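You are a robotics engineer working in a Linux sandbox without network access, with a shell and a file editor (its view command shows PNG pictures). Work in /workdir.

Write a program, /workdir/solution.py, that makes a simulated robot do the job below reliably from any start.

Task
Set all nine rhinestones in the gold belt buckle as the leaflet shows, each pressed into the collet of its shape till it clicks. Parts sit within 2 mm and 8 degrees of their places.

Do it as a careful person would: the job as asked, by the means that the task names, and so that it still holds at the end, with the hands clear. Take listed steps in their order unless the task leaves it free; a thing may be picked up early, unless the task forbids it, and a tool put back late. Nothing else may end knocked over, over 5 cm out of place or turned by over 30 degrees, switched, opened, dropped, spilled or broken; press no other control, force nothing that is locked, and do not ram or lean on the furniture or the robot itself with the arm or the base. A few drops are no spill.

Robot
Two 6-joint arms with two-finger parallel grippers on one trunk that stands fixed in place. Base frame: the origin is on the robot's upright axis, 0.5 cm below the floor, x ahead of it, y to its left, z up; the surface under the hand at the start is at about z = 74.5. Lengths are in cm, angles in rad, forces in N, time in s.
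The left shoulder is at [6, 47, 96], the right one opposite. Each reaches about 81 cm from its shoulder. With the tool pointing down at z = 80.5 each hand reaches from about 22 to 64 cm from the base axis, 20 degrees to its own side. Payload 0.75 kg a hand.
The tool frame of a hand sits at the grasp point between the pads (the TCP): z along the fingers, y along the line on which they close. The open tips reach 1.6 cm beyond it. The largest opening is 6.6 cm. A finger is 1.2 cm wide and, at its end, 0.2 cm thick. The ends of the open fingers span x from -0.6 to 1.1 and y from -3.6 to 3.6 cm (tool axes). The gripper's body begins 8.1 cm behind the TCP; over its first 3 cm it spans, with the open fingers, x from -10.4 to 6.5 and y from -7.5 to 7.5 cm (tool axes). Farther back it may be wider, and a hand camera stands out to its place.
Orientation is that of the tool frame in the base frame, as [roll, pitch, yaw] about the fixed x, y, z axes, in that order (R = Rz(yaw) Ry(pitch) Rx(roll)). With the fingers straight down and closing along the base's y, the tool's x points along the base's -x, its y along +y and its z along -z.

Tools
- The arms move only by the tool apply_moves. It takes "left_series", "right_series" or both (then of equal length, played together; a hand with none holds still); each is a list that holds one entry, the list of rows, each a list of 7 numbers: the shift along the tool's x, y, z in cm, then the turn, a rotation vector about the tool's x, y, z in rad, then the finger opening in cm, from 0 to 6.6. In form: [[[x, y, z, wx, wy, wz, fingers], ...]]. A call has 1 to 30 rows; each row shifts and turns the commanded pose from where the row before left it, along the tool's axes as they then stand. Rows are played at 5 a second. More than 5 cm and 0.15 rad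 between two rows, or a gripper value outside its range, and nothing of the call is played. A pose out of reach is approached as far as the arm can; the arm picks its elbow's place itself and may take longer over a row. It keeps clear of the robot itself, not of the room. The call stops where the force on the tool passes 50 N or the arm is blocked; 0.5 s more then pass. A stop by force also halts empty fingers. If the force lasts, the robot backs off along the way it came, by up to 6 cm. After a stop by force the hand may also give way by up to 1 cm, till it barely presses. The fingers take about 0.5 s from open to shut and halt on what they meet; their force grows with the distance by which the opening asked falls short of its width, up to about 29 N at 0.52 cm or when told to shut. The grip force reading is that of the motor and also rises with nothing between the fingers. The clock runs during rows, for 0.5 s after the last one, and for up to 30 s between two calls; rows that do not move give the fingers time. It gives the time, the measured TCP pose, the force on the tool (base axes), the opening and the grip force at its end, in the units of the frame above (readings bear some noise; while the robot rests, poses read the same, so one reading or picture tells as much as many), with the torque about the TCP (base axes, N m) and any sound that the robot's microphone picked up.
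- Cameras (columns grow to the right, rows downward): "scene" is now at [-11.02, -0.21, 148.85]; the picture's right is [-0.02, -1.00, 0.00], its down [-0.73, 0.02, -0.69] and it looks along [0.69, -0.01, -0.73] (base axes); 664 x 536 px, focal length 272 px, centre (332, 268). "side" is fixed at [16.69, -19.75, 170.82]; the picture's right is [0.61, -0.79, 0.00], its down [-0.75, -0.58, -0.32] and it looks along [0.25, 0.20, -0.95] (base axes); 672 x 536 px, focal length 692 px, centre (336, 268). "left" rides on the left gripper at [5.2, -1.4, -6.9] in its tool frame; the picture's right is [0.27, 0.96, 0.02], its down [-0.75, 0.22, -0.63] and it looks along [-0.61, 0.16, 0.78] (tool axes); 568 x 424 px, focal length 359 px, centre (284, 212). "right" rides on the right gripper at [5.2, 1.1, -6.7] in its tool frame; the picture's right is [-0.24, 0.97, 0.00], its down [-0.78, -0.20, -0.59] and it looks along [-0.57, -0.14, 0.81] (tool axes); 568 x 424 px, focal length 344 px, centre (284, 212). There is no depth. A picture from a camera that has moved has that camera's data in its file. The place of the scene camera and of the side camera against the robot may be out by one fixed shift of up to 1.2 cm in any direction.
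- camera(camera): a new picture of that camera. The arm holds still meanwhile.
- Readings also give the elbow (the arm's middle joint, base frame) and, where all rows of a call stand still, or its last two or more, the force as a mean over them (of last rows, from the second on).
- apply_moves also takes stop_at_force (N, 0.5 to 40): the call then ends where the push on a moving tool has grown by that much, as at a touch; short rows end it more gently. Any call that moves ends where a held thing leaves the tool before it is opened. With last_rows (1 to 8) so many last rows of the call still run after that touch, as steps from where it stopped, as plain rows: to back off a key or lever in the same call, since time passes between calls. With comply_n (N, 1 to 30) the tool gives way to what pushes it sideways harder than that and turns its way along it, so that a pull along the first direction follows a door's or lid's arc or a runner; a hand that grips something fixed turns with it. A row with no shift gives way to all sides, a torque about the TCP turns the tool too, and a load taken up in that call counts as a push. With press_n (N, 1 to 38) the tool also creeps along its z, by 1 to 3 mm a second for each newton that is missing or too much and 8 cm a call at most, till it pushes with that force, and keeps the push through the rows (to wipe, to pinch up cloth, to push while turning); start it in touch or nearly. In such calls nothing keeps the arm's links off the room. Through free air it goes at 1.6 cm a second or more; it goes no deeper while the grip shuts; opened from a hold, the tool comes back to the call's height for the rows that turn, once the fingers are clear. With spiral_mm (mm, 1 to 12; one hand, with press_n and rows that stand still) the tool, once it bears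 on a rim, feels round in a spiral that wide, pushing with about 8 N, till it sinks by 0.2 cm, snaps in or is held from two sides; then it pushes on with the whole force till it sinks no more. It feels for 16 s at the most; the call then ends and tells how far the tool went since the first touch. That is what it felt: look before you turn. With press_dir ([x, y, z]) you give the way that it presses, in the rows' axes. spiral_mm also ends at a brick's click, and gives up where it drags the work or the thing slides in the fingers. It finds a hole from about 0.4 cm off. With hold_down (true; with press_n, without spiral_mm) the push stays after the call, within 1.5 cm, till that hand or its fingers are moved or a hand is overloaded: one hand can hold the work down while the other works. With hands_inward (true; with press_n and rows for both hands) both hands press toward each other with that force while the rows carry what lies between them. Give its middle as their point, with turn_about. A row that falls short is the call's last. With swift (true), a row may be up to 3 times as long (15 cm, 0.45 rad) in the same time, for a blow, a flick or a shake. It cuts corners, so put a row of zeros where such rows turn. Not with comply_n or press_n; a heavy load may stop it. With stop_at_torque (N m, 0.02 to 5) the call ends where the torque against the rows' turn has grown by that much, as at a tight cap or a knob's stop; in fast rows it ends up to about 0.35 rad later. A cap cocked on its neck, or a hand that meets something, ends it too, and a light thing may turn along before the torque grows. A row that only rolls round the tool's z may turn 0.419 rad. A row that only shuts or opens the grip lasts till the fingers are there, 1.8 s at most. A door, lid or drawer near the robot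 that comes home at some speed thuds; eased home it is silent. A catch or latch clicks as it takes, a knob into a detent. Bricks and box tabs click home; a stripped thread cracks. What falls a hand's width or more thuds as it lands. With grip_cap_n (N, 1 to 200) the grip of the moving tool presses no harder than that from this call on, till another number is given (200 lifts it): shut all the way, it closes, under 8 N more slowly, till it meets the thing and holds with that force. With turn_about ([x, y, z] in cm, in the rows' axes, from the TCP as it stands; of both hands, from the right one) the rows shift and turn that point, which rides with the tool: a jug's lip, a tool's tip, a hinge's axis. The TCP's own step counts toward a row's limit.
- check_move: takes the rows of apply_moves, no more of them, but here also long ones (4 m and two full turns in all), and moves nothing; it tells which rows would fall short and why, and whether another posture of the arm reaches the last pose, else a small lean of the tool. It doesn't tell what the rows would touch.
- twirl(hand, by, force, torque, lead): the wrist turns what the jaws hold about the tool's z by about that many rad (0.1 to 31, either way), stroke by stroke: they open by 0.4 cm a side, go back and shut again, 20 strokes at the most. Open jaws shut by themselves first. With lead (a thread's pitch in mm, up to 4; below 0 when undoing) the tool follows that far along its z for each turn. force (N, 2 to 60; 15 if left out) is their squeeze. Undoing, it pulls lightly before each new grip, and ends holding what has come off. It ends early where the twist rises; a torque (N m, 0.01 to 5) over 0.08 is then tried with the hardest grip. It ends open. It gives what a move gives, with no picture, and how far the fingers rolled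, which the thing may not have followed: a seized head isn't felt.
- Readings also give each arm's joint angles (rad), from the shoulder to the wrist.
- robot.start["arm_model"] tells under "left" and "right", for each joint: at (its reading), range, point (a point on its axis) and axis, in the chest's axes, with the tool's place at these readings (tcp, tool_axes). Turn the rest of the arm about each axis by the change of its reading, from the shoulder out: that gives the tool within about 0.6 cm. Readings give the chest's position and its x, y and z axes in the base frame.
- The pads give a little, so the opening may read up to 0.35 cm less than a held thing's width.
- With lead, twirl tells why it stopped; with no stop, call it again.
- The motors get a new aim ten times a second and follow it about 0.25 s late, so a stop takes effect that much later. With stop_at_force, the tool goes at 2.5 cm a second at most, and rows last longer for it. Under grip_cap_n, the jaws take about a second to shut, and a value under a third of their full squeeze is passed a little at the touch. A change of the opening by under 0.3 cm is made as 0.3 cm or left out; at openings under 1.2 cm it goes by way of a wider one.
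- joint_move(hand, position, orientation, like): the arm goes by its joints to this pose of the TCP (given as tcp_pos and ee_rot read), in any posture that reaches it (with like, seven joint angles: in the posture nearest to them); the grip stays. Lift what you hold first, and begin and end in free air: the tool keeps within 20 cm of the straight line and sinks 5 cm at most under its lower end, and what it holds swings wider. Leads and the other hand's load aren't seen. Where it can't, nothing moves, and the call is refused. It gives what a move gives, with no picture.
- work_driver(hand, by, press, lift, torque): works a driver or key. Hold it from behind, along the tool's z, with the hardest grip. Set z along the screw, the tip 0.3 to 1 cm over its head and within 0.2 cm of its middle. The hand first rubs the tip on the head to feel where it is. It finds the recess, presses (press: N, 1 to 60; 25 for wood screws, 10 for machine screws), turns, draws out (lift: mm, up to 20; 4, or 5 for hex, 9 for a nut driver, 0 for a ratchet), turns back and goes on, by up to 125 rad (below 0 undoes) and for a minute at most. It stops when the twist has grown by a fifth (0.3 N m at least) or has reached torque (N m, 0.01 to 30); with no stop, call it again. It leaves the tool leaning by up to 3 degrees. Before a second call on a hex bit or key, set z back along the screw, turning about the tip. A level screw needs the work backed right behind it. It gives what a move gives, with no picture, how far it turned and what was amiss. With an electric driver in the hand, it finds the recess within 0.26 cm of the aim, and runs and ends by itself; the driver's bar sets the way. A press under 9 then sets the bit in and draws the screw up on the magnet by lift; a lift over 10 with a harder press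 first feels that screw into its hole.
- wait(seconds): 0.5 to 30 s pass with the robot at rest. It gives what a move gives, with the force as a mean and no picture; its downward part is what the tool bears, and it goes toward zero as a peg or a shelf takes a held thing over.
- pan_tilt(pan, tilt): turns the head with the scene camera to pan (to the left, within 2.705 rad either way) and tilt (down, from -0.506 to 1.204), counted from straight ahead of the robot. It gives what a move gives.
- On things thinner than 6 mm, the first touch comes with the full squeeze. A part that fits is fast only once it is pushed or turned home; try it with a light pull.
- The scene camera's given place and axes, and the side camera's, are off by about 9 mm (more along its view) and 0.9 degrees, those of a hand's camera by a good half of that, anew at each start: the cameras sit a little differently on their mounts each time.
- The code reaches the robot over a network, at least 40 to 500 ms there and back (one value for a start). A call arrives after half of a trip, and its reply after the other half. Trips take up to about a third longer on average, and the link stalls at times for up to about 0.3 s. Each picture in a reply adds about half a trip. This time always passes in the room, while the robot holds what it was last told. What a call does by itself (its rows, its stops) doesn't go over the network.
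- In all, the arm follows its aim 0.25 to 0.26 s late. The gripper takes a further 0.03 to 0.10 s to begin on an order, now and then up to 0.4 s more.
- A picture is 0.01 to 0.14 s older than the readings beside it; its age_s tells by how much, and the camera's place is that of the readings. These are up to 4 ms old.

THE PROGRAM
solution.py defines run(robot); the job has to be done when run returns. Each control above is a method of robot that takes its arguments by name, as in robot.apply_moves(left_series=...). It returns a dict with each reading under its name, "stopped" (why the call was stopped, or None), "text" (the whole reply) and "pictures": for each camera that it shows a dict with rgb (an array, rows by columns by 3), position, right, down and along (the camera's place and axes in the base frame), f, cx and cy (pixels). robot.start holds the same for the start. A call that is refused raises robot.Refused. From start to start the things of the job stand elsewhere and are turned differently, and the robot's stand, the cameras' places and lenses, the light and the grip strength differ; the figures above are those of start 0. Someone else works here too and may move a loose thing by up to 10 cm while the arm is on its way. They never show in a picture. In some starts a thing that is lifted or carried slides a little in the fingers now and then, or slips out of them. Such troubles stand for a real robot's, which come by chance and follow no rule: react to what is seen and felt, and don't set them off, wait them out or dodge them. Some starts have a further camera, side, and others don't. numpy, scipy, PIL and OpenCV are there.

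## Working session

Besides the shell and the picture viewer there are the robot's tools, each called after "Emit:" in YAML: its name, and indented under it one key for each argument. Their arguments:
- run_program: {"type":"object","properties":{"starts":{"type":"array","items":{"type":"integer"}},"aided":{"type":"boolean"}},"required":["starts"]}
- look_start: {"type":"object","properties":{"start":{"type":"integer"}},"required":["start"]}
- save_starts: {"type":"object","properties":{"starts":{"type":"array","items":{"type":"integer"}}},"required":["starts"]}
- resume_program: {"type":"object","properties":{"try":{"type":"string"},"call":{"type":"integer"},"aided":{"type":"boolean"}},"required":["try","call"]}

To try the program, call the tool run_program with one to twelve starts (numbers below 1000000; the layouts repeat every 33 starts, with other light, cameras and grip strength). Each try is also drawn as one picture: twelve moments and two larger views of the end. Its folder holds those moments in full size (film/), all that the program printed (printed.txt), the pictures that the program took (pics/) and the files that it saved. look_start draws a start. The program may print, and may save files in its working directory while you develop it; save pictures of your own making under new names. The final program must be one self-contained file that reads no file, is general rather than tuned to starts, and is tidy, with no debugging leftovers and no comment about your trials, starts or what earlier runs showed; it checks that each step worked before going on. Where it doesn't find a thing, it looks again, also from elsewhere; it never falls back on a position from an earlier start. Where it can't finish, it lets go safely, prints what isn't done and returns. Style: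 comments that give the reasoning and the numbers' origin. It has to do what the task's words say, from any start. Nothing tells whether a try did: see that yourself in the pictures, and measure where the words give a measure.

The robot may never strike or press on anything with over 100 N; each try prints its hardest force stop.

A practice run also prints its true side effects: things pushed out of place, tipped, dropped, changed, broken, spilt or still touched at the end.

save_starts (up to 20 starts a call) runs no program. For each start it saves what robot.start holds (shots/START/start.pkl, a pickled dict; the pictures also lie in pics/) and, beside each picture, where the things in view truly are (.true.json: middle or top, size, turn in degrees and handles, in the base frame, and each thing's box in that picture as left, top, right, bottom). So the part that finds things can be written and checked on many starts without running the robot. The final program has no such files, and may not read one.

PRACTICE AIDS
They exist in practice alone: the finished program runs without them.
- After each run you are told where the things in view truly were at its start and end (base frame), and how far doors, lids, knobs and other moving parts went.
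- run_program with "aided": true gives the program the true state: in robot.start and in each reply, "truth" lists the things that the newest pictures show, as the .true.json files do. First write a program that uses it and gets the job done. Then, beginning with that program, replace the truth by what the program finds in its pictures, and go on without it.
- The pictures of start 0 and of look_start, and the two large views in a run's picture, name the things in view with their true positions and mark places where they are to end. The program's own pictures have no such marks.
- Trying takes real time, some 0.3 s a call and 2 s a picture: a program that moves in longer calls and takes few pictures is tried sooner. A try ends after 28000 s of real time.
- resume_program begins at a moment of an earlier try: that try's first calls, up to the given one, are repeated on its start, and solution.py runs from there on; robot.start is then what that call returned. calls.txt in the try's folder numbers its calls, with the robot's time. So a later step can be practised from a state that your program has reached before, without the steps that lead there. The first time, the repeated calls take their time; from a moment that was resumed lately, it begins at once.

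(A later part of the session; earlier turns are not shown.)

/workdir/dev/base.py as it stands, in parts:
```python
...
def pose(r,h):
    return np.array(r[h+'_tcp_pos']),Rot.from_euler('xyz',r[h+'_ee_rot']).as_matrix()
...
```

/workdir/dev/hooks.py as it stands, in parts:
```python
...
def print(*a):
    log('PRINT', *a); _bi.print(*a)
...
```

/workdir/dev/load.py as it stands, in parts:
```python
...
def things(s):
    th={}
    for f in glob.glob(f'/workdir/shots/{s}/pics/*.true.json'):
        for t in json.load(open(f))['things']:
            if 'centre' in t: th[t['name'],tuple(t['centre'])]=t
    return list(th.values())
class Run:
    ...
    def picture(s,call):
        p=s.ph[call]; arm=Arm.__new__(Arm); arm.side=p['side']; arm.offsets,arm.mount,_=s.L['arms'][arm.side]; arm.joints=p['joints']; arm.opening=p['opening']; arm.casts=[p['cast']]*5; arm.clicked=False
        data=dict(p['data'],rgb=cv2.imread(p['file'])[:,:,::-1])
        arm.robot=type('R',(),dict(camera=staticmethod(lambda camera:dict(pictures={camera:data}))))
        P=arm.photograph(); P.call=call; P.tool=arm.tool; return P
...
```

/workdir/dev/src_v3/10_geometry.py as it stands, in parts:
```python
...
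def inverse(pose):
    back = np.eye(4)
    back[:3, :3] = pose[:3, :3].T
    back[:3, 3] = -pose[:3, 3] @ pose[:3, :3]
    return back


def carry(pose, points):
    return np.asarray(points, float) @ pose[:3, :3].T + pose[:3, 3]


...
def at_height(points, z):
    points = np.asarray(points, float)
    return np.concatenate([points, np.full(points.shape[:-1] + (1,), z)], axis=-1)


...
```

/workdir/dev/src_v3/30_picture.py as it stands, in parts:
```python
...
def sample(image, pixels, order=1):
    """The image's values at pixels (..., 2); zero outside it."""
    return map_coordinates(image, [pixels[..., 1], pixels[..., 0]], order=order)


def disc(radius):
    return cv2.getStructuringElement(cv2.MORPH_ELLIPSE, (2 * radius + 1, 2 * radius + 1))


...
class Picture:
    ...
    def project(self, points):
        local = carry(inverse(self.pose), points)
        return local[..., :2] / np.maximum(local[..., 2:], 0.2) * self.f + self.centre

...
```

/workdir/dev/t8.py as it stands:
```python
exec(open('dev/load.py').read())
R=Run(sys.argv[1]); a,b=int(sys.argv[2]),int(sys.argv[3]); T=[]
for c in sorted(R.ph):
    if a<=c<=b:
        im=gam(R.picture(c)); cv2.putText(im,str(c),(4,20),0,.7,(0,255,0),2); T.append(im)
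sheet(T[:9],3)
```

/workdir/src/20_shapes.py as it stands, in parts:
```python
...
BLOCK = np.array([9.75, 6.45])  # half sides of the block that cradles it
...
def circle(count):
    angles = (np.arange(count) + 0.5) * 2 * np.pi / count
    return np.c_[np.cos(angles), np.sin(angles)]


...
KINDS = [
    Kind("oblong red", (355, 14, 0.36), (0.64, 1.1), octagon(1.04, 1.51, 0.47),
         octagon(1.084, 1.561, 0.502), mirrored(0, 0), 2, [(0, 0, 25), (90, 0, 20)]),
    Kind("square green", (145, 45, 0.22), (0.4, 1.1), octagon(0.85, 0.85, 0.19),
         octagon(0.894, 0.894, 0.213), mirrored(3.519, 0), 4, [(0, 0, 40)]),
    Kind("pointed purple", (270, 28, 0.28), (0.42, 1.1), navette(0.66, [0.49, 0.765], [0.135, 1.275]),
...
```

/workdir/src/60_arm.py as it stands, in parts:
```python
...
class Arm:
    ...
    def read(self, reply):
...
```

Emit:
run_program:
  starts: [11,36,41,17,1,2,5,12,18,19]
  aided: true

```text
start 11: the program ran to its end; ended at 1100 s after 455 calls; force stops 0; side effects: none; picture: runs/020_start11/film.png
truly, at the start (base frame, cm): oblong red rhinestone middle [27.3, -9.2, 74.8], turned 176.0 degrees; square green rhinestone middle [41.4, -27.8, 75.7], turned 168.0 degrees; square green rhinestone middle [32.2, -12.8, 74.8], turned 73.0 degrees; pointed purple rhinestone middle [29.6, -17.9, 74.8], turned -177.0 degrees; pointed purple rhinestone middle [26.4, 1.3, 74.8], turned 141.0 degrees; round pink rhinestone middle [26.8, -4.2, 74.8], turned -70.0 degrees; round pink rhinestone middle [33.8, -16.7, 74.8], turned 135.0 degrees; round pink rhinestone middle [51.5, -27.0, 74.8], turned 105.0 degrees; round pink rhinestone middle [44.6, -20.0, 74.8], turned 100.0 degrees; stone board middle [38.8, 10.6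, 74.7], turned -84.0 degrees; gold belt buckle middle [42.6, -8.1, 76.9], turned -84.0 degrees; stone board middle [41.6, -29.5, 74.7], turned -82.0 degrees; faceted pink bead middle [43.2, -49.6, 76.0], turned -113.0 degrees; leaflet middle [67.7, -8.4, 88.1], turned -72.0 degrees; round cream bead middle [41.2, -54.4, 75.9], turned -113.0 degrees; bead board middle [46.8, -54.0, 74.7], turned -113.0 degrees
truly, at the end (base frame, cm): oblong red rhinestone middle [42.7, -8.1, 77.5], turned 96.0 degrees; square green rhinestone middle [43.1, -11.6, 77.5], turned -174.0 degrees; square green rhinestone middle [42.3, -4.5, 77.5], turned 6.0 degrees; pointed purple rhinestone middle [42.0, -1.5, 77.5], turned -84.0 degrees; pointed purple rhinestone middle [43.4, -14.6, 77.5], turned -84.0 degrees; round pink rhinestone middle [39.7, -10.4, 77.5], turned 95.0 degrees; round pink rhinestone middle [45.7, -5.7, 77.5], turned 157.0 degrees; round pink rhinestone middle [46.1, -9.7, 77.5], turned -82.0 degrees; round pink rhinestone middle [39.2, -6.4, 77.5], turned -174.0 degrees; cream pearl stud middle [40.5, 52.8, 76.4], turned -139.0 degrees; pink crystal stud middle [43.6, 49.2, 76.5], turned -139.0 degrees; faceted pink bead middle [43.2, -49.6, 76.0], turned -113.0 degrees; cream pearl stud middle [46.7, 45.6, 76.4], turned -139.0 degrees; round cream bead middle [41.2, -54.4, 75.9], turned -113.0 degrees; stone board middle [41.6, -29.5, 74.7], turned -82.0 degrees; gold spacer bead middle [47.8, -51.6, 75.6], turned -113.0 degrees

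start 36: the program ran to its end; ended at 1526 s after 662 calls; force stops 0; side effects: none; picture: runs/020_start36/film.png
truly, at the start (base frame, cm): oblong red rhinestone middle [39.9, 11.7, 73.8], turned -74.0 degrees; square green rhinestone middle [62.7, -21.3, 73.8], turned -163.0 degrees; square green rhinestone middle [37.5, -6.1, 73.8], turned -159.0 degrees; pointed purple rhinestone middle [60.1, 0.5, 73.8], turned -18.0 degrees; pointed purple rhinestone middle [41.5, 6.2, 73.8], turned 17.0 degrees; round pink rhinestone middle [37.4, 0.2, 73.8], turned 1.0 degrees; round pink rhinestone middle [53.5, -12.9, 74.9], turned -164.0 degrees; round pink rhinestone middle [44.7, -26.2, 73.8], turned -158.0 degrees; round pink rhinestone middle [31.2, -5.6, 73.8], turned -30.0 degrees; gold belt buckle middle [50.3, 2.1, 75.9], turned -84.0 degrees; stone board middle [55.0, -15.0, 73.7], turned -84.0 degrees; stone board middle [50.7, 19.9, 73.7], turned -95.0 degrees; faceted pink bead middle [43.8, -38.7, 74.9], turned -130.0 degrees; round cream bead middle [40.5, -42.5, 74.8], turned -130.0 degrees; gold spacer bead middle [47.5, -41.8, 74.6], turned -130.0 degrees; bead board middle [45.9, -43.7, 73.7], turned -130.0 degrees
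truly, at the end (base frame, cm): oblong red rhinestone middle [50.4, 2.2, 76.5], turned -84.0 degrees; square green rhinestone middle [50.0, 5.7, 76.5], turned 7.0 degrees; square green rhinestone middle [50.8, -1.4, 76.5], turned -84.0 degrees; pointed purple rhinestone middle [51.1, -4.4, 76.5], turned -83.0 degrees; pointed purple rhinestone middle [49.6, 8.8, 76.5], turned -83.0 degrees; round pink rhinestone middle [46.9, 3.8, 76.5], turned 151.0 degrees; round pink rhinestone middle [47.4, -0.2, 76.5], turned -54.0 degrees; round pink rhinestone middle [53.9, 0.5, 76.5], turned 5.0 degrees; round pink rhinestone middle [53.4, 4.6, 76.5], turned 4.0 degrees; round cream bead middle [40.5, -42.5, 74.8], turned -130.0 degrees; faceted pink bead middle [43.8, -38.7, 74.9], turned -130.0 degrees; gold spacer bead middle [44.2, -45.6, 74.6], turned -130.0 degrees; gold spacer bead middle [47.5, -41.8, 74.6], turned -130.0 degrees; bead board middle [45.9, -43.7, 73.7], turned -130.0 degrees; faceted blue bead middle [47.9, -48.7, 74.9], turned -130.0 degrees; red barrel bead middle [51.2, -44.9, 75.2], turned -130.0 degrees

start 41: the program ran to its end; ended at 1654 s after 736 calls; force stops 0; side effects: none; picture: runs/020_start41/film.png
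truly, at the start (base frame, cm): oblong red rhinestone middle [50.5, 19.3, 75.6], turned 2.0 degrees; square green rhinestone middle [56.9, 2.8, 75.2], turned -82.0 degrees; square green rhinestone middle [27.4, 4.8, 75.2], turned 38.0 degrees; pointed purple rhinestone middle [34.8, -2.7, 75.2], turned -68.0 degrees; pointed purple rhinestone middle [30.7, 0.8, 75.2], turned -120.0 degrees; round pink rhinestone middle [59.3, 20.0, 75.2], turned -85.0 degrees; round pink rhinestone middle [42.0, 7.4, 76.2], turned -31.0 degrees; round pink rhinestone middle [57.5, -13.4, 75.2], turned -145.0 degrees; round pink rhinestone middle [59.7, -20.8, 75.2], turned 5.0 degrees; stone board middle [44.0, 12.3, 75.1], turned -87.0 degrees; gold belt buckle middle [48.5, -4.6, 77.2], turned -85.0 degrees; stone board middle [46.5, -28.2, 75.1], turned -114.0 degrees; cream pearl stud middle [61.3, 49.3, 76.8], turned -143.0 degrees; pink crystal stud middle [58.5, 53.2, 76.9], turned -143.0 degrees
truly, at the end (base frame, cm): oblong red rhinestone middle [48.6, -4.5, 77.8], turned -85.0 degrees; square green rhinestone middle [48.9, -8.0, 77.8], turned -175.0 degrees; square green rhinestone middle [48.2, -1.0, 77.8], turned 95.0 degrees; pointed purple rhinestone middle [49.2, -11.0, 77.8], turned 96.0 degrees; pointed purple rhinestone middle [47.9, 2.0, 77.8], turned 95.0 degrees; round pink rhinestone middle [51.6, -2.2, 77.8], turned 156.0 degrees; round pink rhinestone middle [45.6, -6.8, 77.8], turned -57.0 degrees; round pink rhinestone middle [45.2, -2.8, 77.8], turned -79.0 degrees; round pink rhinestone middle [51.9, -6.1, 77.8], turned -54.0 degrees; faceted pink bead middle [40.9, -49.2, 76.3], turned -43.0 degrees; gold spacer bead middle [44.2, -45.7, 76.0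], turned -43.0 degrees; red barrel bead middle [47.5, -42.1, 76.5], turned -43.0 degrees; round cream bead middle [44.6, -52.7, 76.2], turned -43.0 degrees; bead board middle [46.1, -47.4, 75.0], turned -43.0 degrees; gold spacer bead middle [47.9, -49.1, 76.0], turned -43.0 degrees; faceted blue bead middle [51.2, -45.6, 76.3], turned -43.0 degrees
Setback: the square green stone isn't where it was
Setback: the square green stone didn't click
Setback: the square green stone didn't click

start 17: the program ran to its end; ended at 1472 s after 604 calls; force stops 0; side effects: none; picture: runs/020_start17/film.png
truly, at the start (base frame, cm): oblong red rhinestone middle [33.3, 3.5, 75.4], turned -26.0 degrees; square green rhinestone middle [35.2, -26.0, 75.4], turned -29.0 degrees; square green rhinestone middle [58.2, 10.4, 75.4], turned -162.0 degrees; pointed purple rhinestone middle [33.0, -1.8, 75.4], turned 130.0 degrees; pointed purple rhinestone middle [29.3, 15.6, 75.4], turned 29.0 degrees; round pink rhinestone middle [57.7, 20.9, 75.4], turned 33.0 degrees; round pink rhinestone middle [40.4, -22.7, 76.4], turned -15.0 degrees; round pink rhinestone middle [53.3, -21.7, 75.4], turned -125.0 degrees; round pink rhinestone middle [39.1, -2.1, 75.4], turned -169.0 degrees; stone board middle [40.3, -18.3, 75.3], turned -88.0 degrees; stone board middle [45.4, 19.8, 75.3], turned -83.0 degrees; gold belt buckle middle [49.7, 1.2, 77.6], turned -83.0 degrees; faceted pink bead middle [43.6, -37.7, 76.6], turned -76.0 degrees; gold spacer bead middle [48.4, -36.5, 76.3], turned -76.0 degrees; red barrel bead middle [53.2, -35.2, 76.8], turned -76.0 degrees; round cream bead middle [44.9, -42.7, 76.5], turned -76.0 degrees
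truly, at the end (base frame, cm): oblong red rhinestone middle [49.7, 1.2, 78.2], turned 97.0 degrees; square green rhinestone middle [50.1, -2.4, 78.2], turned -83.0 degrees; square green rhinestone middle [49.3, 4.8, 78.2], turned 97.0 degrees; pointed purple rhinestone middle [48.9, 8.0, 78.2], turned 96.0 degrees; pointed purple rhinestone middle [50.5, -5.5, 78.2], turned -84.0 degrees; round pink rhinestone middle [57.7, 20.9, 75.4], turned 33.0 degrees; round pink rhinestone middle [40.4, -22.7, 76.4], turned -15.0 degrees; round pink rhinestone middle [53.3, -21.7, 75.4], turned -125.0 degrees; round pink rhinestone middle [46.2, 2.9, 78.2], turned -53.0 degrees; faceted pink bead middle [43.6, -37.7, 76.6], turned -76.0 degrees; round cream bead middle [44.9, -42.7, 76.5], turned -76.0 degrees; gold spacer bead middle [48.4, -36.5, 76.3], turned -76.0 degrees; gold spacer bead middle [49.7, -41.5, 76.3], turned -76.0 degrees; bead board middle [49.1, -39.0, 75.3], turned -76.0 degrees; red barrel bead middle [53.2, -35.2, 76.8], turned -76.0 degrees; faceted blue bead middle [54.5, -40.2, 76.6], turned -76.0 degrees
Setback: the pointed purple stone isn't where it was
Setback: there is no view of the place
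Setback: the round pink stone isn't where it was
Setback: what looked like a round pink stone shows another shape
Setback: the round pink stone doesn't show from the side
Setback: the round pink stone doesn't show from the side
Setback: the round pink stone doesn't show from the side
Setback: there is no view of the place
Setback: the round pink stone isn't where it was
Setback: what looked like a round pink stone shows another shape
Setback: what looked like a round pink stone shows another shape
Setback: what looked like a round pink stone shows another shape
Setback: the round pink stone isn't where it was
Setback: the round pink stone doesn't show from the side
Setback: there is no view of the place
Setback: the round pink stone isn't where it was
Setback: what looked like a round pink stone shows another shape
Setback: the round pink stone isn't under the fingers
Setback: the round pink stone isn't where it was
Setback: what looked like a round pink stone shows another shape
Setback: there is no view of the place
Setback: what looked like a round pink stone shows another shape
Setback: the round pink stone isn't where it was
Setback: there is no view of the place
Setback: there is no view of the place
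Setback: the round pink stone doesn't show from the side
Setback: there is no view of the place
Setback: what looked like a round pink stone shows another shape
Setback: there is no view of the place
Setback: there is no view of the place
Setback: there is no view of the place
Setback: the round pink stone doesn't show from the side
Setback: there is no view of the place
Setback: the round pink stone isn't where it was
Setback: there is no view of the place
Setback: there is no view of the place
Setback: there is no view of the place
Not done: 3 of the round pink stones

start 1: the program ran to its end; ended at 1214 s after 514 calls; force stops 0; side effects: none; picture: runs/020_start1/film.png
truly, at the start (base frame, cm): oblong red rhinestone middle [46.0, 16.5, 75.0], turned 156.0 degrees; square green rhinestone middle [58.9, -29.5, 73.9], turned -24.0 degrees; square green rhinestone middle [40.4, 20.7, 75.0], turned -154.0 degrees; pointed purple rhinestone middle [37.3, -17.6, 73.9], turned 156.0 degrees; pointed purple rhinestone middle [38.8, 26.4, 73.9], turned -118.0 degrees; round pink rhinestone middle [56.4, -7.1, 73.9], turned -19.0 degrees; round pink rhinestone middle [39.7, -28.2, 73.9], turned -134.0 degrees; round pink rhinestone middle [36.6, -1.2, 73.9], turned -110.0 degrees; round pink rhinestone middle [31.9, -21.5, 73.9], turned 98.0 degrees; stone board middle [40.3, 16.7, 73.8], turned -81.0 degrees; gold belt buckle middle [46.6, 0.6, 75.9], turned -83.0 degrees; stone board middle [50.0, -18.6, 73.8], turned 57.0 degrees
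truly, at the end (base frame, cm): oblong red rhinestone middle [46.7, 0.6, 76.5], turned 98.0 degrees; square green rhinestone middle [47.2, -2.8, 76.5], turned 8.0 degrees; square green rhinestone middle [46.2, 4.0, 76.5], turned -172.0 degrees; pointed purple rhinestone middle [47.6, -5.7, 76.5], turned -83.0 degrees; pointed purple rhinestone middle [45.8, 7.0, 76.5], turned -81.0 degrees; round pink rhinestone middle [43.8, -1.8, 76.5], turned -22.0 degrees; round pink rhinestone middle [49.5, 3.0, 76.5], turned 157.0 degrees; round pink rhinestone middle [43.3, 2.1, 76.5], turned -139.0 degrees; round pink rhinestone middle [50.1, -0.9, 76.5], turned -111.0 degrees; round cream bead middle [46.9, -42.7, 74.9], turned -90.0 degrees; faceted pink bead middle [46.9, -37.8, 75.0], turned -90.0 degrees; gold spacer bead middle [51.7, -42.7, 74.7], turned -90.0 degrees; gold spacer bead middle [51.7, -37.8, 74.7], turned -90.0 degrees; bead board middle [51.7, -40.2, 73.8], turned -90.0 degrees; bare gold stem middle [52.2, -57.2, 82.6], turned -83.0 degrees; faceted blue bead middle [56.4, -42.7, 75.0], turned -90.0 degrees

start 2: the program ran to its end; ended at 1143 s after 521 calls; force stops 0; side effects: none; picture: runs/020_start2/film.png
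truly, at the start (base frame, cm): oblong red rhinestone middle [33.7, 21.4, 74.9], turned 145.0 degrees; square green rhinestone middle [34.8, 7.7, 73.9], turned -116.0 degrees; square green rhinestone middle [50.9, -15.7, 73.9], turned -164.0 degrees; pointed purple rhinestone middle [33.6, -2.9, 73.9], turned 86.0 degrees; pointed purple rhinestone middle [29.6, 12.1, 73.9], turned 128.0 degrees; round pink rhinestone middle [27.3, 2.2, 73.9], turned 28.0 degrees; round pink rhinestone middle [53.1, -3.2, 73.9], turned -72.0 degrees; round pink rhinestone middle [38.1, -21.5, 74.9], turned 85.0 degrees; round pink rhinestone middle [24.1, -3.3, 73.9], turned -168.0 degrees; gold belt buckle middle [43.3, 0.2, 76.1], turned -102.0 degrees; stone board middle [30.4, -20.3, 73.8], turned -127.0 degrees; stone board middle [40.3, 17.3, 73.8], turned -108.0 degrees; red barrel bead middle [41.1, -33.4, 75.2], turned -72.0 degrees; leaflet middle [67.1, -11.0, 86.5], turned -100.0 degrees; gold spacer bead middle [36.5, -34.8, 74.7], turned -72.0 degrees; faceted pink bead middle [31.9, -36.3, 75.0], turned -72.0 degrees
truly, at the end (base frame, cm): oblong red rhinestone middle [43.3, 0.2, 76.6], turned 78.0 degrees; square green rhinestone middle [44.1, 3.8, 76.6], turned -102.0 degrees; square green rhinestone middle [42.6, -3.3, 76.6], turned 168.0 degrees; pointed purple rhinestone middle [44.7, 6.8, 76.6], turned 78.0 degrees; pointed purple rhinestone middle [41.9, -6.3, 76.6], turned -103.0 degrees; round pink rhinestone middle [40.5, 2.9, 76.6], turned -42.0 degrees; round pink rhinestone middle [39.6, -1.1, 76.6], turned -132.0 degrees; round pink rhinestone middle [47.0, 1.6, 76.6], turned 135.0 degrees; round pink rhinestone middle [46.1, -2.5, 76.6], turned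 6.0 degrees; round cream bead middle [33.5, -41.1, 74.9], turned -72.0 degrees; bare gold stem middle [29.1, -56.1, 82.8], turned -102.0 degrees; faceted pink bead middle [31.9, -36.3, 75.0], turned -72.0 degrees; gold spacer bead middle [38.1, -39.6, 74.7], turned -72.0 degrees; gold spacer bead middle [36.5, -34.8, 74.7], turned -72.0 degrees; bead board middle [37.3, -37.2, 73.8], turned -72.0 degrees; faceted blue bead middle [42.7, -38.1, 75.0], turned -72.0 degrees
Setback: the round pink stone doesn't show from the side

start 5: the program ran to its end; ended at 1178 s after 558 calls; force stops 0; side effects: none; picture: runs/020_start5/film.png
truly, at the start (base frame, cm): oblong red rhinestone middle [50.1, 12.1, 75.0], turned 120.0 degrees; square green rhinestone middle [49.6, -26.3, 75.0], turned 160.0 degrees; square green rhinestone middle [27.4, -8.4, 74.1], turned -66.0 degrees; pointed purple rhinestone middle [33.4, -31.5, 74.1], turned -27.0 degrees; pointed purple rhinestone middle [28.5, 9.5, 74.1], turned -95.0 degrees; round pink rhinestone middle [53.7, 20.1, 74.1], turned 150.0 degrees; round pink rhinestone middle [53.3, -34.6, 74.1], turned -56.0 degrees; round pink rhinestone middle [52.0, -38.5, 74.1], turned -46.0 degrees; round pink rhinestone middle [48.0, -36.3, 74.1], turned -154.0 degrees; stone board middle [50.0, -23.5, 73.9], turned -95.0 degrees; stone board middle [41.8, 10.4, 73.9], turned -88.0 degrees; red barrel bead middle [40.7, -45.2, 75.3], turned -33.0 degrees; faceted blue bead middle [44.8, -47.8, 75.1], turned -33.0 degrees; gold belt buckle middle [45.6, -6.8, 76.1], turned -85.0 degrees; gold spacer bead middle [38.2, -49.1, 74.8], turned -33.0 degrees; gold spacer bead middle [42.3, -51.8, 74.8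], turned -33.0 degrees
truly, at the end (base frame, cm): oblong red rhinestone middle [45.6, -6.8, 76.7], turned 95.0 degrees; square green rhinestone middle [45.3, -3.4, 76.7], turned -175.0 degrees; square green rhinestone middle [45.9, -10.3, 76.7], turned 95.0 degrees; pointed purple rhinestone middle [46.2, -13.3, 76.7], turned -85.0 degrees; pointed purple rhinestone middle [45.0, -0.4, 76.7], turned 95.0 degrees; round pink rhinestone middle [42.2, -5.1, 76.7], turned 66.0 degrees; round pink rhinestone middle [42.6, -9.1, 76.7], turned -144.0 degrees; round pink rhinestone middle [48.6, -4.6, 76.7], turned -1.0 degrees; round pink rhinestone middle [49.0, -8.5, 76.7], turned -115.0 degrees; red barrel bead middle [40.7, -45.2, 75.3], turned -33.0 degrees; gold spacer bead middle [38.2, -49.1, 74.8], turned -33.0 degrees; faceted pink bead middle [35.6, -53.1, 75.1], turned -33.0 degrees; bead board middle [40.2, -50.4, 73.9], turned -33.0 degrees; faceted blue bead middle [44.8, -47.8, 75.1], turned -33.0 degrees; gold spacer bead middle [42.3, -51.8, 74.8], turned -33.0 degrees; round cream bead middle [39.8, -55.7, 75.0], turned -33.0 degrees
Setback: the pointed purple stone isn't where it was

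start 12: the program ran to its end; ended at 927 s after 440 calls; force stops 0; side effects: none; picture: runs/020_start12/film.png
truly, at the start (base frame, cm): oblong red rhinestone middle [40.2, -0.2, 75.7], turned 103.0 degrees; square green rhinestone middle [26.5, -11.9, 74.8], turned 119.0 degrees; square green rhinestone middle [29.2, -7.1, 74.8], turned -30.0 degrees; pointed purple rhinestone middle [52.5, -18.0, 74.8], turned 124.0 degrees; pointed purple rhinestone middle [35.7, 6.3, 75.7], turned 112.0 degrees; round pink rhinestone middle [27.7, 1.2, 74.8], turned 120.0 degrees; round pink rhinestone middle [48.3, -31.0, 74.8], turned -42.0 degrees; round pink rhinestone middle [23.5, -42.1, 74.8], turned 99.0 degrees; round pink rhinestone middle [29.0, -24.8, 74.8], turned 112.0 degrees; stone board middle [40.9, 2.7, 74.6], turned -92.0 degrees; gold belt buckle middle [41.1, -17.4, 76.9], turned -101.0 degrees; stone board middle [36.1, -34.4, 74.6], turned -93.0 degrees; faceted pink bead middle [32.9, -48.8, 75.9], turned -140.0 degrees; gold spacer bead middle [36.1, -52.6, 75.6], turned -140.0 degrees; red barrel bead middle [39.3, -56.4, 76.1], turned -140.0 degrees; round cream bead middle [28.9, -52.1, 75.8], turned -140.0 degrees
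truly, at the end (base frame, cm): oblong red rhinestone middle [41.2, -17.4, 77.5], turned 79.0 degrees; square green rhinestone middle [41.8, -13.8, 77.5], turned -100.0 degrees; square green rhinestone middle [40.5, -20.9, 77.5], turned 80.0 degrees; pointed purple rhinestone middle [42.4, -10.8, 77.5], turned 80.0 degrees; pointed purple rhinestone middle [39.9, -24.0, 77.5], turned 79.0 degrees; round pink rhinestone middle [37.5, -18.8, 77.5], turned -71.0 degrees; round pink rhinestone middle [44.8, -16.0, 77.5], turned -41.0 degrees; round pink rhinestone middle [44.0, -20.0, 77.5], turned -101.0 degrees; round pink rhinestone middle [38.3, -14.8, 77.5], turned 19.0 degrees; faceted pink bead middle [32.9, -48.8, 75.9], turned -140.0 degrees; round cream bead middle [28.9, -52.1, 75.8], turned -140.0 degrees; gold spacer bead middle [36.1, -52.6, 75.6], turned -140.0 degrees; stone board middle [36.1, -34.4, 74.6], turned -93.0 degrees; gold spacer bead middle [32.1, -55.9, 75.6], turned -140.0 degrees; bead board middle [34.1, -54.3, 74.6], turned -140.0 degrees; red barrel bead middle [39.3, -56.4, 76.1], turned -140.0 degrees

start 18: the program ran to its end; ended at 1310 s after 537 calls; force stops 0; side effects: none; picture: runs/020_start18/film.png
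truly, at the start (base frame, cm): oblong red rhinestone middle [45.7, 19.0, 74.3], turned 171.0 degrees; square green rhinestone middle [46.0, -32.3, 74.3], turned 45.0 degrees; square green rhinestone middle [53.6, -19.9, 74.3], turned -168.0 degrees; pointed purple rhinestone middle [40.2, -20.3, 75.3], turned 80.0 degrees; pointed purple rhinestone middle [27.8, -5.4, 74.3], turned -25.0 degrees; round pink rhinestone middle [35.7, 21.1, 74.3], turned -138.0 degrees; round pink rhinestone middle [27.9, 6.8, 74.3], turned 15.0 degrees; round pink rhinestone middle [37.0, -1.2, 74.3], turned -145.0 degrees; round pink rhinestone middle [38.6, -5.5, 74.3], turned 159.0 degrees; stone board middle [38.7, -24.1, 74.2], turned -89.0 degrees; gold belt buckle middle [48.4, -4.7, 76.4], turned -87.0 degrees; stone board middle [44.7, 10.4, 74.2], turned 91.0 degrees
truly, at the end (base frame, cm): oblong red rhinestone middle [48.4, -4.6, 76.9], turned 94.0 degrees; square green rhinestone middle [48.2, -1.2, 76.9], turned 94.0 degrees; square green rhinestone middle [48.7, -8.1, 76.9], turned -176.0 degrees; pointed purple rhinestone middle [48.9, -11.1, 76.9], turned 94.0 degrees; pointed purple rhinestone middle [48.0, 1.8, 76.9], turned 94.0 degrees; round pink rhinestone middle [51.5, -2.4, 76.9], turned 94.0 degrees; round pink rhinestone middle [51.7, -6.4, 76.9], turned -116.0 degrees; round pink rhinestone middle [45.1, -2.9, 76.9], turned -144.0 degrees; round pink rhinestone middle [45.4, -6.8, 76.9], turned -174.0 degrees; round cream bead middle [48.3, -50.6, 75.3], turned -114.0 degrees; faceted pink bead middle [50.3, -46.2, 75.4], turned -114.0 degrees; stone board middle [38.7, -24.1, 74.2], turned -89.0 degrees; gold spacer bead middle [52.6, -52.5,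 75.0], turned -114.0 degrees; gold spacer bead middle [54.5, -48.1, 75.0], turned -114.0 degrees; bare gold stem middle [49.6, -62.7, 82.5], turned -87.0 degrees; bead board middle [53.5, -50.3, 74.2], turned -114.0 degrees
Left out a view: there is no view of the place
Setback: the pointed purple stone isn't where it was
Setback: the round pink stone doesn't show from the side

start 19: the program ran to its end; ended at 1213 s after 540 calls; force stops 0; side effects: none; picture: runs/020_start19/film.png
truly, at the start (base frame, cm): oblong red rhinestone middle [51.8, 12.7, 73.8], turned 157.0 degrees; square green rhinestone middle [35.0, -16.2, 73.8], turned 105.0 degrees; square green rhinestone middle [38.5, -7.8, 73.8], turned 1.0 degrees; pointed purple rhinestone middle [40.1, -15.6, 73.8], turned -143.0 degrees; pointed purple rhinestone middle [30.2, -13.5, 73.8], turned 148.0 degrees; round pink rhinestone middle [31.4, 13.3, 74.8], turned 154.0 degrees; round pink rhinestone middle [34.2, 0.5, 73.8], turned -113.0 degrees; round pink rhinestone middle [49.0, -35.9, 73.8], turned 175.0 degrees; round pink rhinestone middle [45.4, -38.6, 73.8], turned -87.0 degrees; stone board middle [39.4, 12.7, 73.7], turned -92.0 degrees; gold belt buckle middle [48.0, -6.8, 76.0], turned -84.0 degrees; stone board middle [52.8, -27.4, 73.7], turned -125.0 degrees; leaflet middle [70.8, 2.7, 85.8], turned -81.0 degrees; red barrel bead middle [46.4, -47.2, 75.2], turned -58.0 degrees; gold spacer bead middle [42.2, -49.9, 74.6], turned -58.0 degrees; faceted pink bead middle [38.0, -52.5, 75.0], turned -58.0 degrees
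truly, at the end (base frame, cm): oblong red rhinestone middle [48.0, -6.8, 76.6], turned 96.0 degrees; square green rhinestone middle [47.5, -3.2, 76.6], turned -173.0 degrees; square green rhinestone middle [48.4, -10.4, 76.6], turned -173.0 degrees; pointed purple rhinestone middle [47.2, -0.1, 76.6], turned -83.0 degrees; pointed purple rhinestone middle [48.8, -13.5, 76.6], turned -83.0 degrees; round pink rhinestone middle [51.0, -4.3, 76.6], turned 66.0 degrees; round pink rhinestone middle [44.4, -5.1, 76.6], turned -83.0 degrees; round pink rhinestone middle [44.9, -9.2, 76.6], turned -85.0 degrees; round pink rhinestone middle [51.5, -8.4, 76.6], turned -54.0 degrees; faceted pink bead middle [38.0, -52.5, 75.0], turned -58.0 degrees; gold spacer bead middle [42.2, -49.9, 74.6], turned -58.0 degrees; red barrel bead middle [46.4, -47.2, 75.2], turned -58.0 degrees; round cream bead middle [40.7, -56.8, 74.8], turned -58.0 degrees; bead board middle [43.5, -52.0, 73.7], turned -58.0 degrees; gold spacer bead middle [44.9, -54.2, 74.6], turned -58.0 degrees; faceted blue bead middle [49.1, -51.6, 75.0], turned -58.0 degrees
Left out a view: there is no view of the place
```

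```bash
cd /workdir && cat > dev/t21.py <<'E'
exec(open('dev/load.py').read())
for d in sorted(glob.glob('runs/018_*')+glob.glob('runs/020_*')):
    R=Run(os.path.basename(d)); o=[]
    for k in KINDS:
        v=[]
        for f in [f for f in R.fits if f['tag']=='measure' and f['kind']==k.name][:3]:
            for c,_ in f['sights']:
                P=R.picture(c); m=np.zeros(P.hue.shape,np.uint8); cv2.fillConvexPoly(m,cv2.convexHull(P.project(carry(f['pose'],k.corners)).astype(np.int32)),1); m=(cv2.erode(m,disc(2))>0)&(P.hidden==0)
                if m.sum()>30 and f['misfit']<1.2: v.append([np.median((P.hue[m]-k.colour[0]+180)%360-180)+k.colour[0],np.percentile(P.saturation[m],75)])
        v=np.array(v); o.append(f"{v[:,0].min():.0f}-{v[:,0].max():.0f} {v[:,1].min():.2f}-{v[:,1].max():.2f}")
    print(d[5:],*o,sep=' | ')
E
python3 dev/t21.py; grep -E "noted round|== advance round|measure round" runs/020_start17/log.txt | head -12 | cut -c1-120; rm -f dev/m.png; python3 dev/t8.py 020_start17 52 63
```

```text
018_start0 | 355-356 0.86-0.87 | 147-149 0.78-0.88 | 264-267 0.68-0.78 | 337-340 0.51-0.57
018_start10 | 359-363 0.81-0.91 | 149-153 0.73-0.89 | 267-269 0.69-0.73 | 340-345 0.49-0.56
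018_start11 | 353-353 0.75-0.86 | 134-144 0.70-0.84 | 265-267 0.64-0.69 | 335-338 0.45-0.50
018_start13 | 355-355 0.71-0.80 | 145-148 0.72-0.86 | 262-266 0.64-0.75 | 334-344 0.46-0.56
018_start14 | 348-349 0.91-0.92 | 142-147 0.79-0.87 | 261-266 0.65-0.70 | 329-331 0.52-0.55
018_start15 | 357-358 0.84-0.86 | 149-154 0.78-0.88 | 266-268 0.68-0.75 | 337-340 0.50-0.56
018_start16 | 357-358 0.82-0.87 | 146-153 0.74-0.84 | 262-269 0.62-0.66 | 334-339 0.47-0.49
018_start3 | 359-360 0.81-0.86 | 150-153 0.71-0.81 | 267-269 0.63-0.69 | 340-352 0.48-0.53
018_start4 | 358-359 0.88-0.98 | 150-154 0.80-0.93 | 266-270 0.71-0.77 | 338-348 0.52-0.56
018_start7 | 357-357 0.86-0.91 | 141-151 0.72-0.84 | 265-273 0.67-0.74 | 338-346 0.49-0.51
020_start1 | 352-355 0.87-0.88 | 142-151 0.74-0.82 | 261-267 0.67-0.69 | 331-341 0.46-0.52
020_start11 | 353-353 0.86-0.90 | 134-145 0.73-0.75 | 265-268 0.61-0.70 | 335-338 0.45-0.51
020_start12 | 351-360 0.89-0.93 | 151-153 0.74-0.98 | 266-271 0.68-0.73 | 339-342 0.50-0.55
[64] noted round pink [57.511 21.065 75.606] 0.893
[70] noted round pink [39.21  -1.808 75.606] 1.446
[76] noted round pink [ 40.531 -23.231  75.606] 1.428
[76] noted round pink [ 52.869 -21.442  75.606] 0.83
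[82] noted round pink [ 42.951 -38.062  75.606] 2.3
[86] noted round pink [45.347 -8.801 75.606] 1.669
[145] noted round pink [56.275  0.963 75.606] 1.299
[226] noted round pink [55.374  6.091 78.033] 1.19
[226] noted round pink [45.157  9.401 78.033] 0.455
[226] noted round pink [44.365 -3.918 78.033] 1.944
[248] noted round pink [44.746 -6.371 75.606] 1.235
[278] noted round pink [45.188 10.101 78.033] 0.986Traceback (most recent call last):
  File "/workdir/dev/t21.py", line 10, in <module>
    v=np.array(v); o.append(f"{v[:,0].min():.0f}-{v[:,0].max():.0f} {v[:,1].min():.2f}-{v[:,1].max():.2f}")
                               ~^^^^^
IndexError: too many indices for array: array is 1-dimensional, but 2 were indexed
```

View /workdir/dev/m.png

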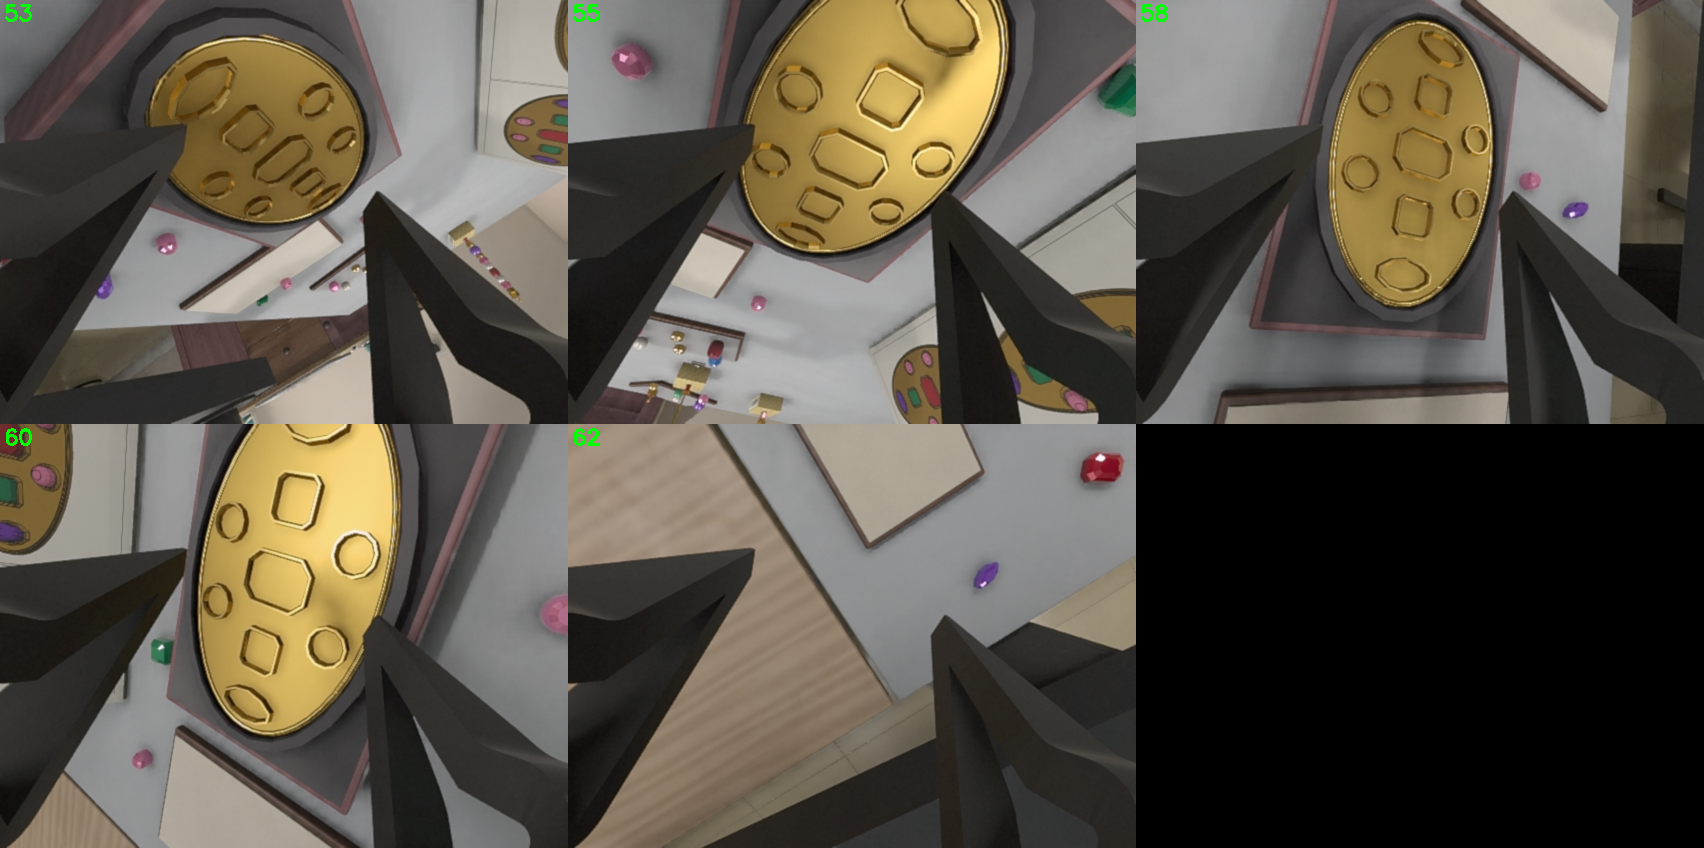

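```bash
cd /workdir && cat > dev/t22.py <<'E'
exec(open('dev/load.py').read())
def hs(c):
    h,s,v=cv2.cvtColor(np.float32(c)[None,None],cv2.COLOR_RGB2HSV)[0,0]; return f"{(h+180)%360-180:4.0f} {s:.2f}"
for d in sorted(glob.glob('runs/018_*')+glob.glob('runs/020_*')+['runs/017_start9','runs/016_start8'],key=lambda d:int(d.split('start')[1])):
    R=Run(os.path.basename(d)); W=[]; Bd={}
    boards=[t for t in things(int(d.split('start')[1])%33) if t['name']=='stone board']
    for c in sorted(R.ph)[4:32:2]:
        P=R.picture(c); eye=carry(inverse(R.buckle),P.pose[:3,3])
        def col(p):
            px=P.project(np.array([p])); c=np.array([sample(P.rgb[...,i],px)[0] for i in range(3)])
            return [c/c.max()] if c.max()>30 and not sample(P.hidden,px,0)[0] else []
        for ax in (0,1):
            if abs(eye[ax])>BLOCK[ax]+3:
                for t in (-3,0,3): p=[t,t,-1.6]; p[ax]=np.sign(eye[ax])*BLOCK[ax]*R.scale; W+=col(carry(R.buckle,p))
        for i,b in enumerate(boards):
            for o in ((2,2),(-2,-2),(2,-2)): Bd.setdefault(i,[]).extend(col(np.array(b['centre'])+[*o,.5]))
    v=[]
    for f in [f for f in R.fits if f['tag']=='measure' and f['kind']=='round pink' and f['misfit']<.7][:3]:
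        P=R.picture(f['sights'][0][0]); px=P.project(carry(f['pose'],at_height(.35*circle(30),1.0))); v.append(np.median([sample(P.rgb[...,i],px) for i in range(3)],1))
    print(d[5:].ljust(12),'block',hs(np.median(W,0)) if W else '','boards',[hs(np.median(b,0)) for b in Bd.values() if b],'pink',[hs(c) for c in v])
E
python3 dev/t22.py
```

```text
018_start0   block   33 0.43 boards [] pink [' -20 0.49', ' -20 0.51', ' -20 0.51']
020_start1   block   20 0.19 boards ['  46 0.15', '  25 0.43'] pink [' -25 0.50', ' -23 0.47', ' -21 0.46']
020_start2   block   19 0.23 boards ['  35 0.16', '  36 0.17'] pink [' -15 0.52', ' -14 0.49', ' -15 0.54']
018_start3   block   31 0.22 boards ['  21 0.42', '  40 0.17'] pink [' -13 0.52', ' -17 0.43', ' -16 0.51']
018_start4   block   -9 0.19 boards ['  34 0.20', '  36 0.18'] pink [' -19 0.53', ' -20 0.54', ' -15 0.54']
020_start5   block   10 0.18 boards ['  42 0.17', '  39 0.15'] pink [' -24 0.43', ' -19 0.47', ' -20 0.48']
018_start7   block   21 0.28 boards ['  37 0.14', '  40 0.17'] pink [' -20 0.47', ' -20 0.47', ' -16 0.46']
016_start8   block   21 0.20 boards ['  35 0.16', '  36 0.18'] pink [' -20 0.49', ' -18 0.47', ' -21 0.47']
017_start9   block   11 0.26 boards ['  35 0.14', '  37 0.16'] pink [' -18 0.47', ' -17 0.49', ' -18 0.50']
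018_start10  block   27 0.25 boards ['  38 0.19', '  39 0.18'] pink [' -17 0.51', ' -14 0.46', ' -18 0.51']
018_start11  block   30 0.28 boards ['  43 0.15', '  40 0.14'] pink [' -24 0.46', ' -21 0.45', ' -22 0.46']
020_start11  block   31 0.35 boards ['  43 0.15', '  40 0.15'] pink [' -23 0.49', ' -20 0.49', ' -19 0.46']
020_start12  block   11 0.33 boards ['  39 0.18', '  25 0.49'] pink [' -18 0.54', ' -19 0.49', ' -19 0.51']
018_start13  block   36 0.32 boards ['  39 0.15', '  36 0.14'] pink [' -21 0.47', ' -26 0.50', ' -23 0.45']
018_start14  block   16 0.26 boards ['  36 0.16', '  36 0.16'] pink [' -28 0.51', ' -28 0.51', ' -28 0.51']
018_start15  block   30 0.39 boards ['  21 0.43', '  39 0.17'] pink [' -20 0.50', ' -20 0.49', ' -23 0.52']
018_start16  block   11 0.30 boards ['  40 0.13'] pink [' -25 0.44', ' -24 0.45', ' -21 0.44']
020_start17  block   -6 0.24 boards ['  38 0.19', '  36 0.17'] pink [' -23 0.54', ' -23 0.50']
020_start18  block   16 0.40 boards ['  39 0.17', '  17 0.41'] pink [' -22 0.57', ' -21 0.56', ' -22 0.51']
020_start19  block   32 0.20 boards ['  36 0.16', '  34 0.11'] pink [' -25 0.46', ' -27 0.56', ' -25 0.47']
020_start36  block    4 0.15 boards ['  23 0.43', '  41 0.15'] pink [' -25 0.49', ' -21 0.46', ' -25 0.49']
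020_start41  block   27 0.33 boards ['  37 0.16', '  37 0.16'] pink [' -19 0.53', ' -21 0.47', ' -19 0.50']
```

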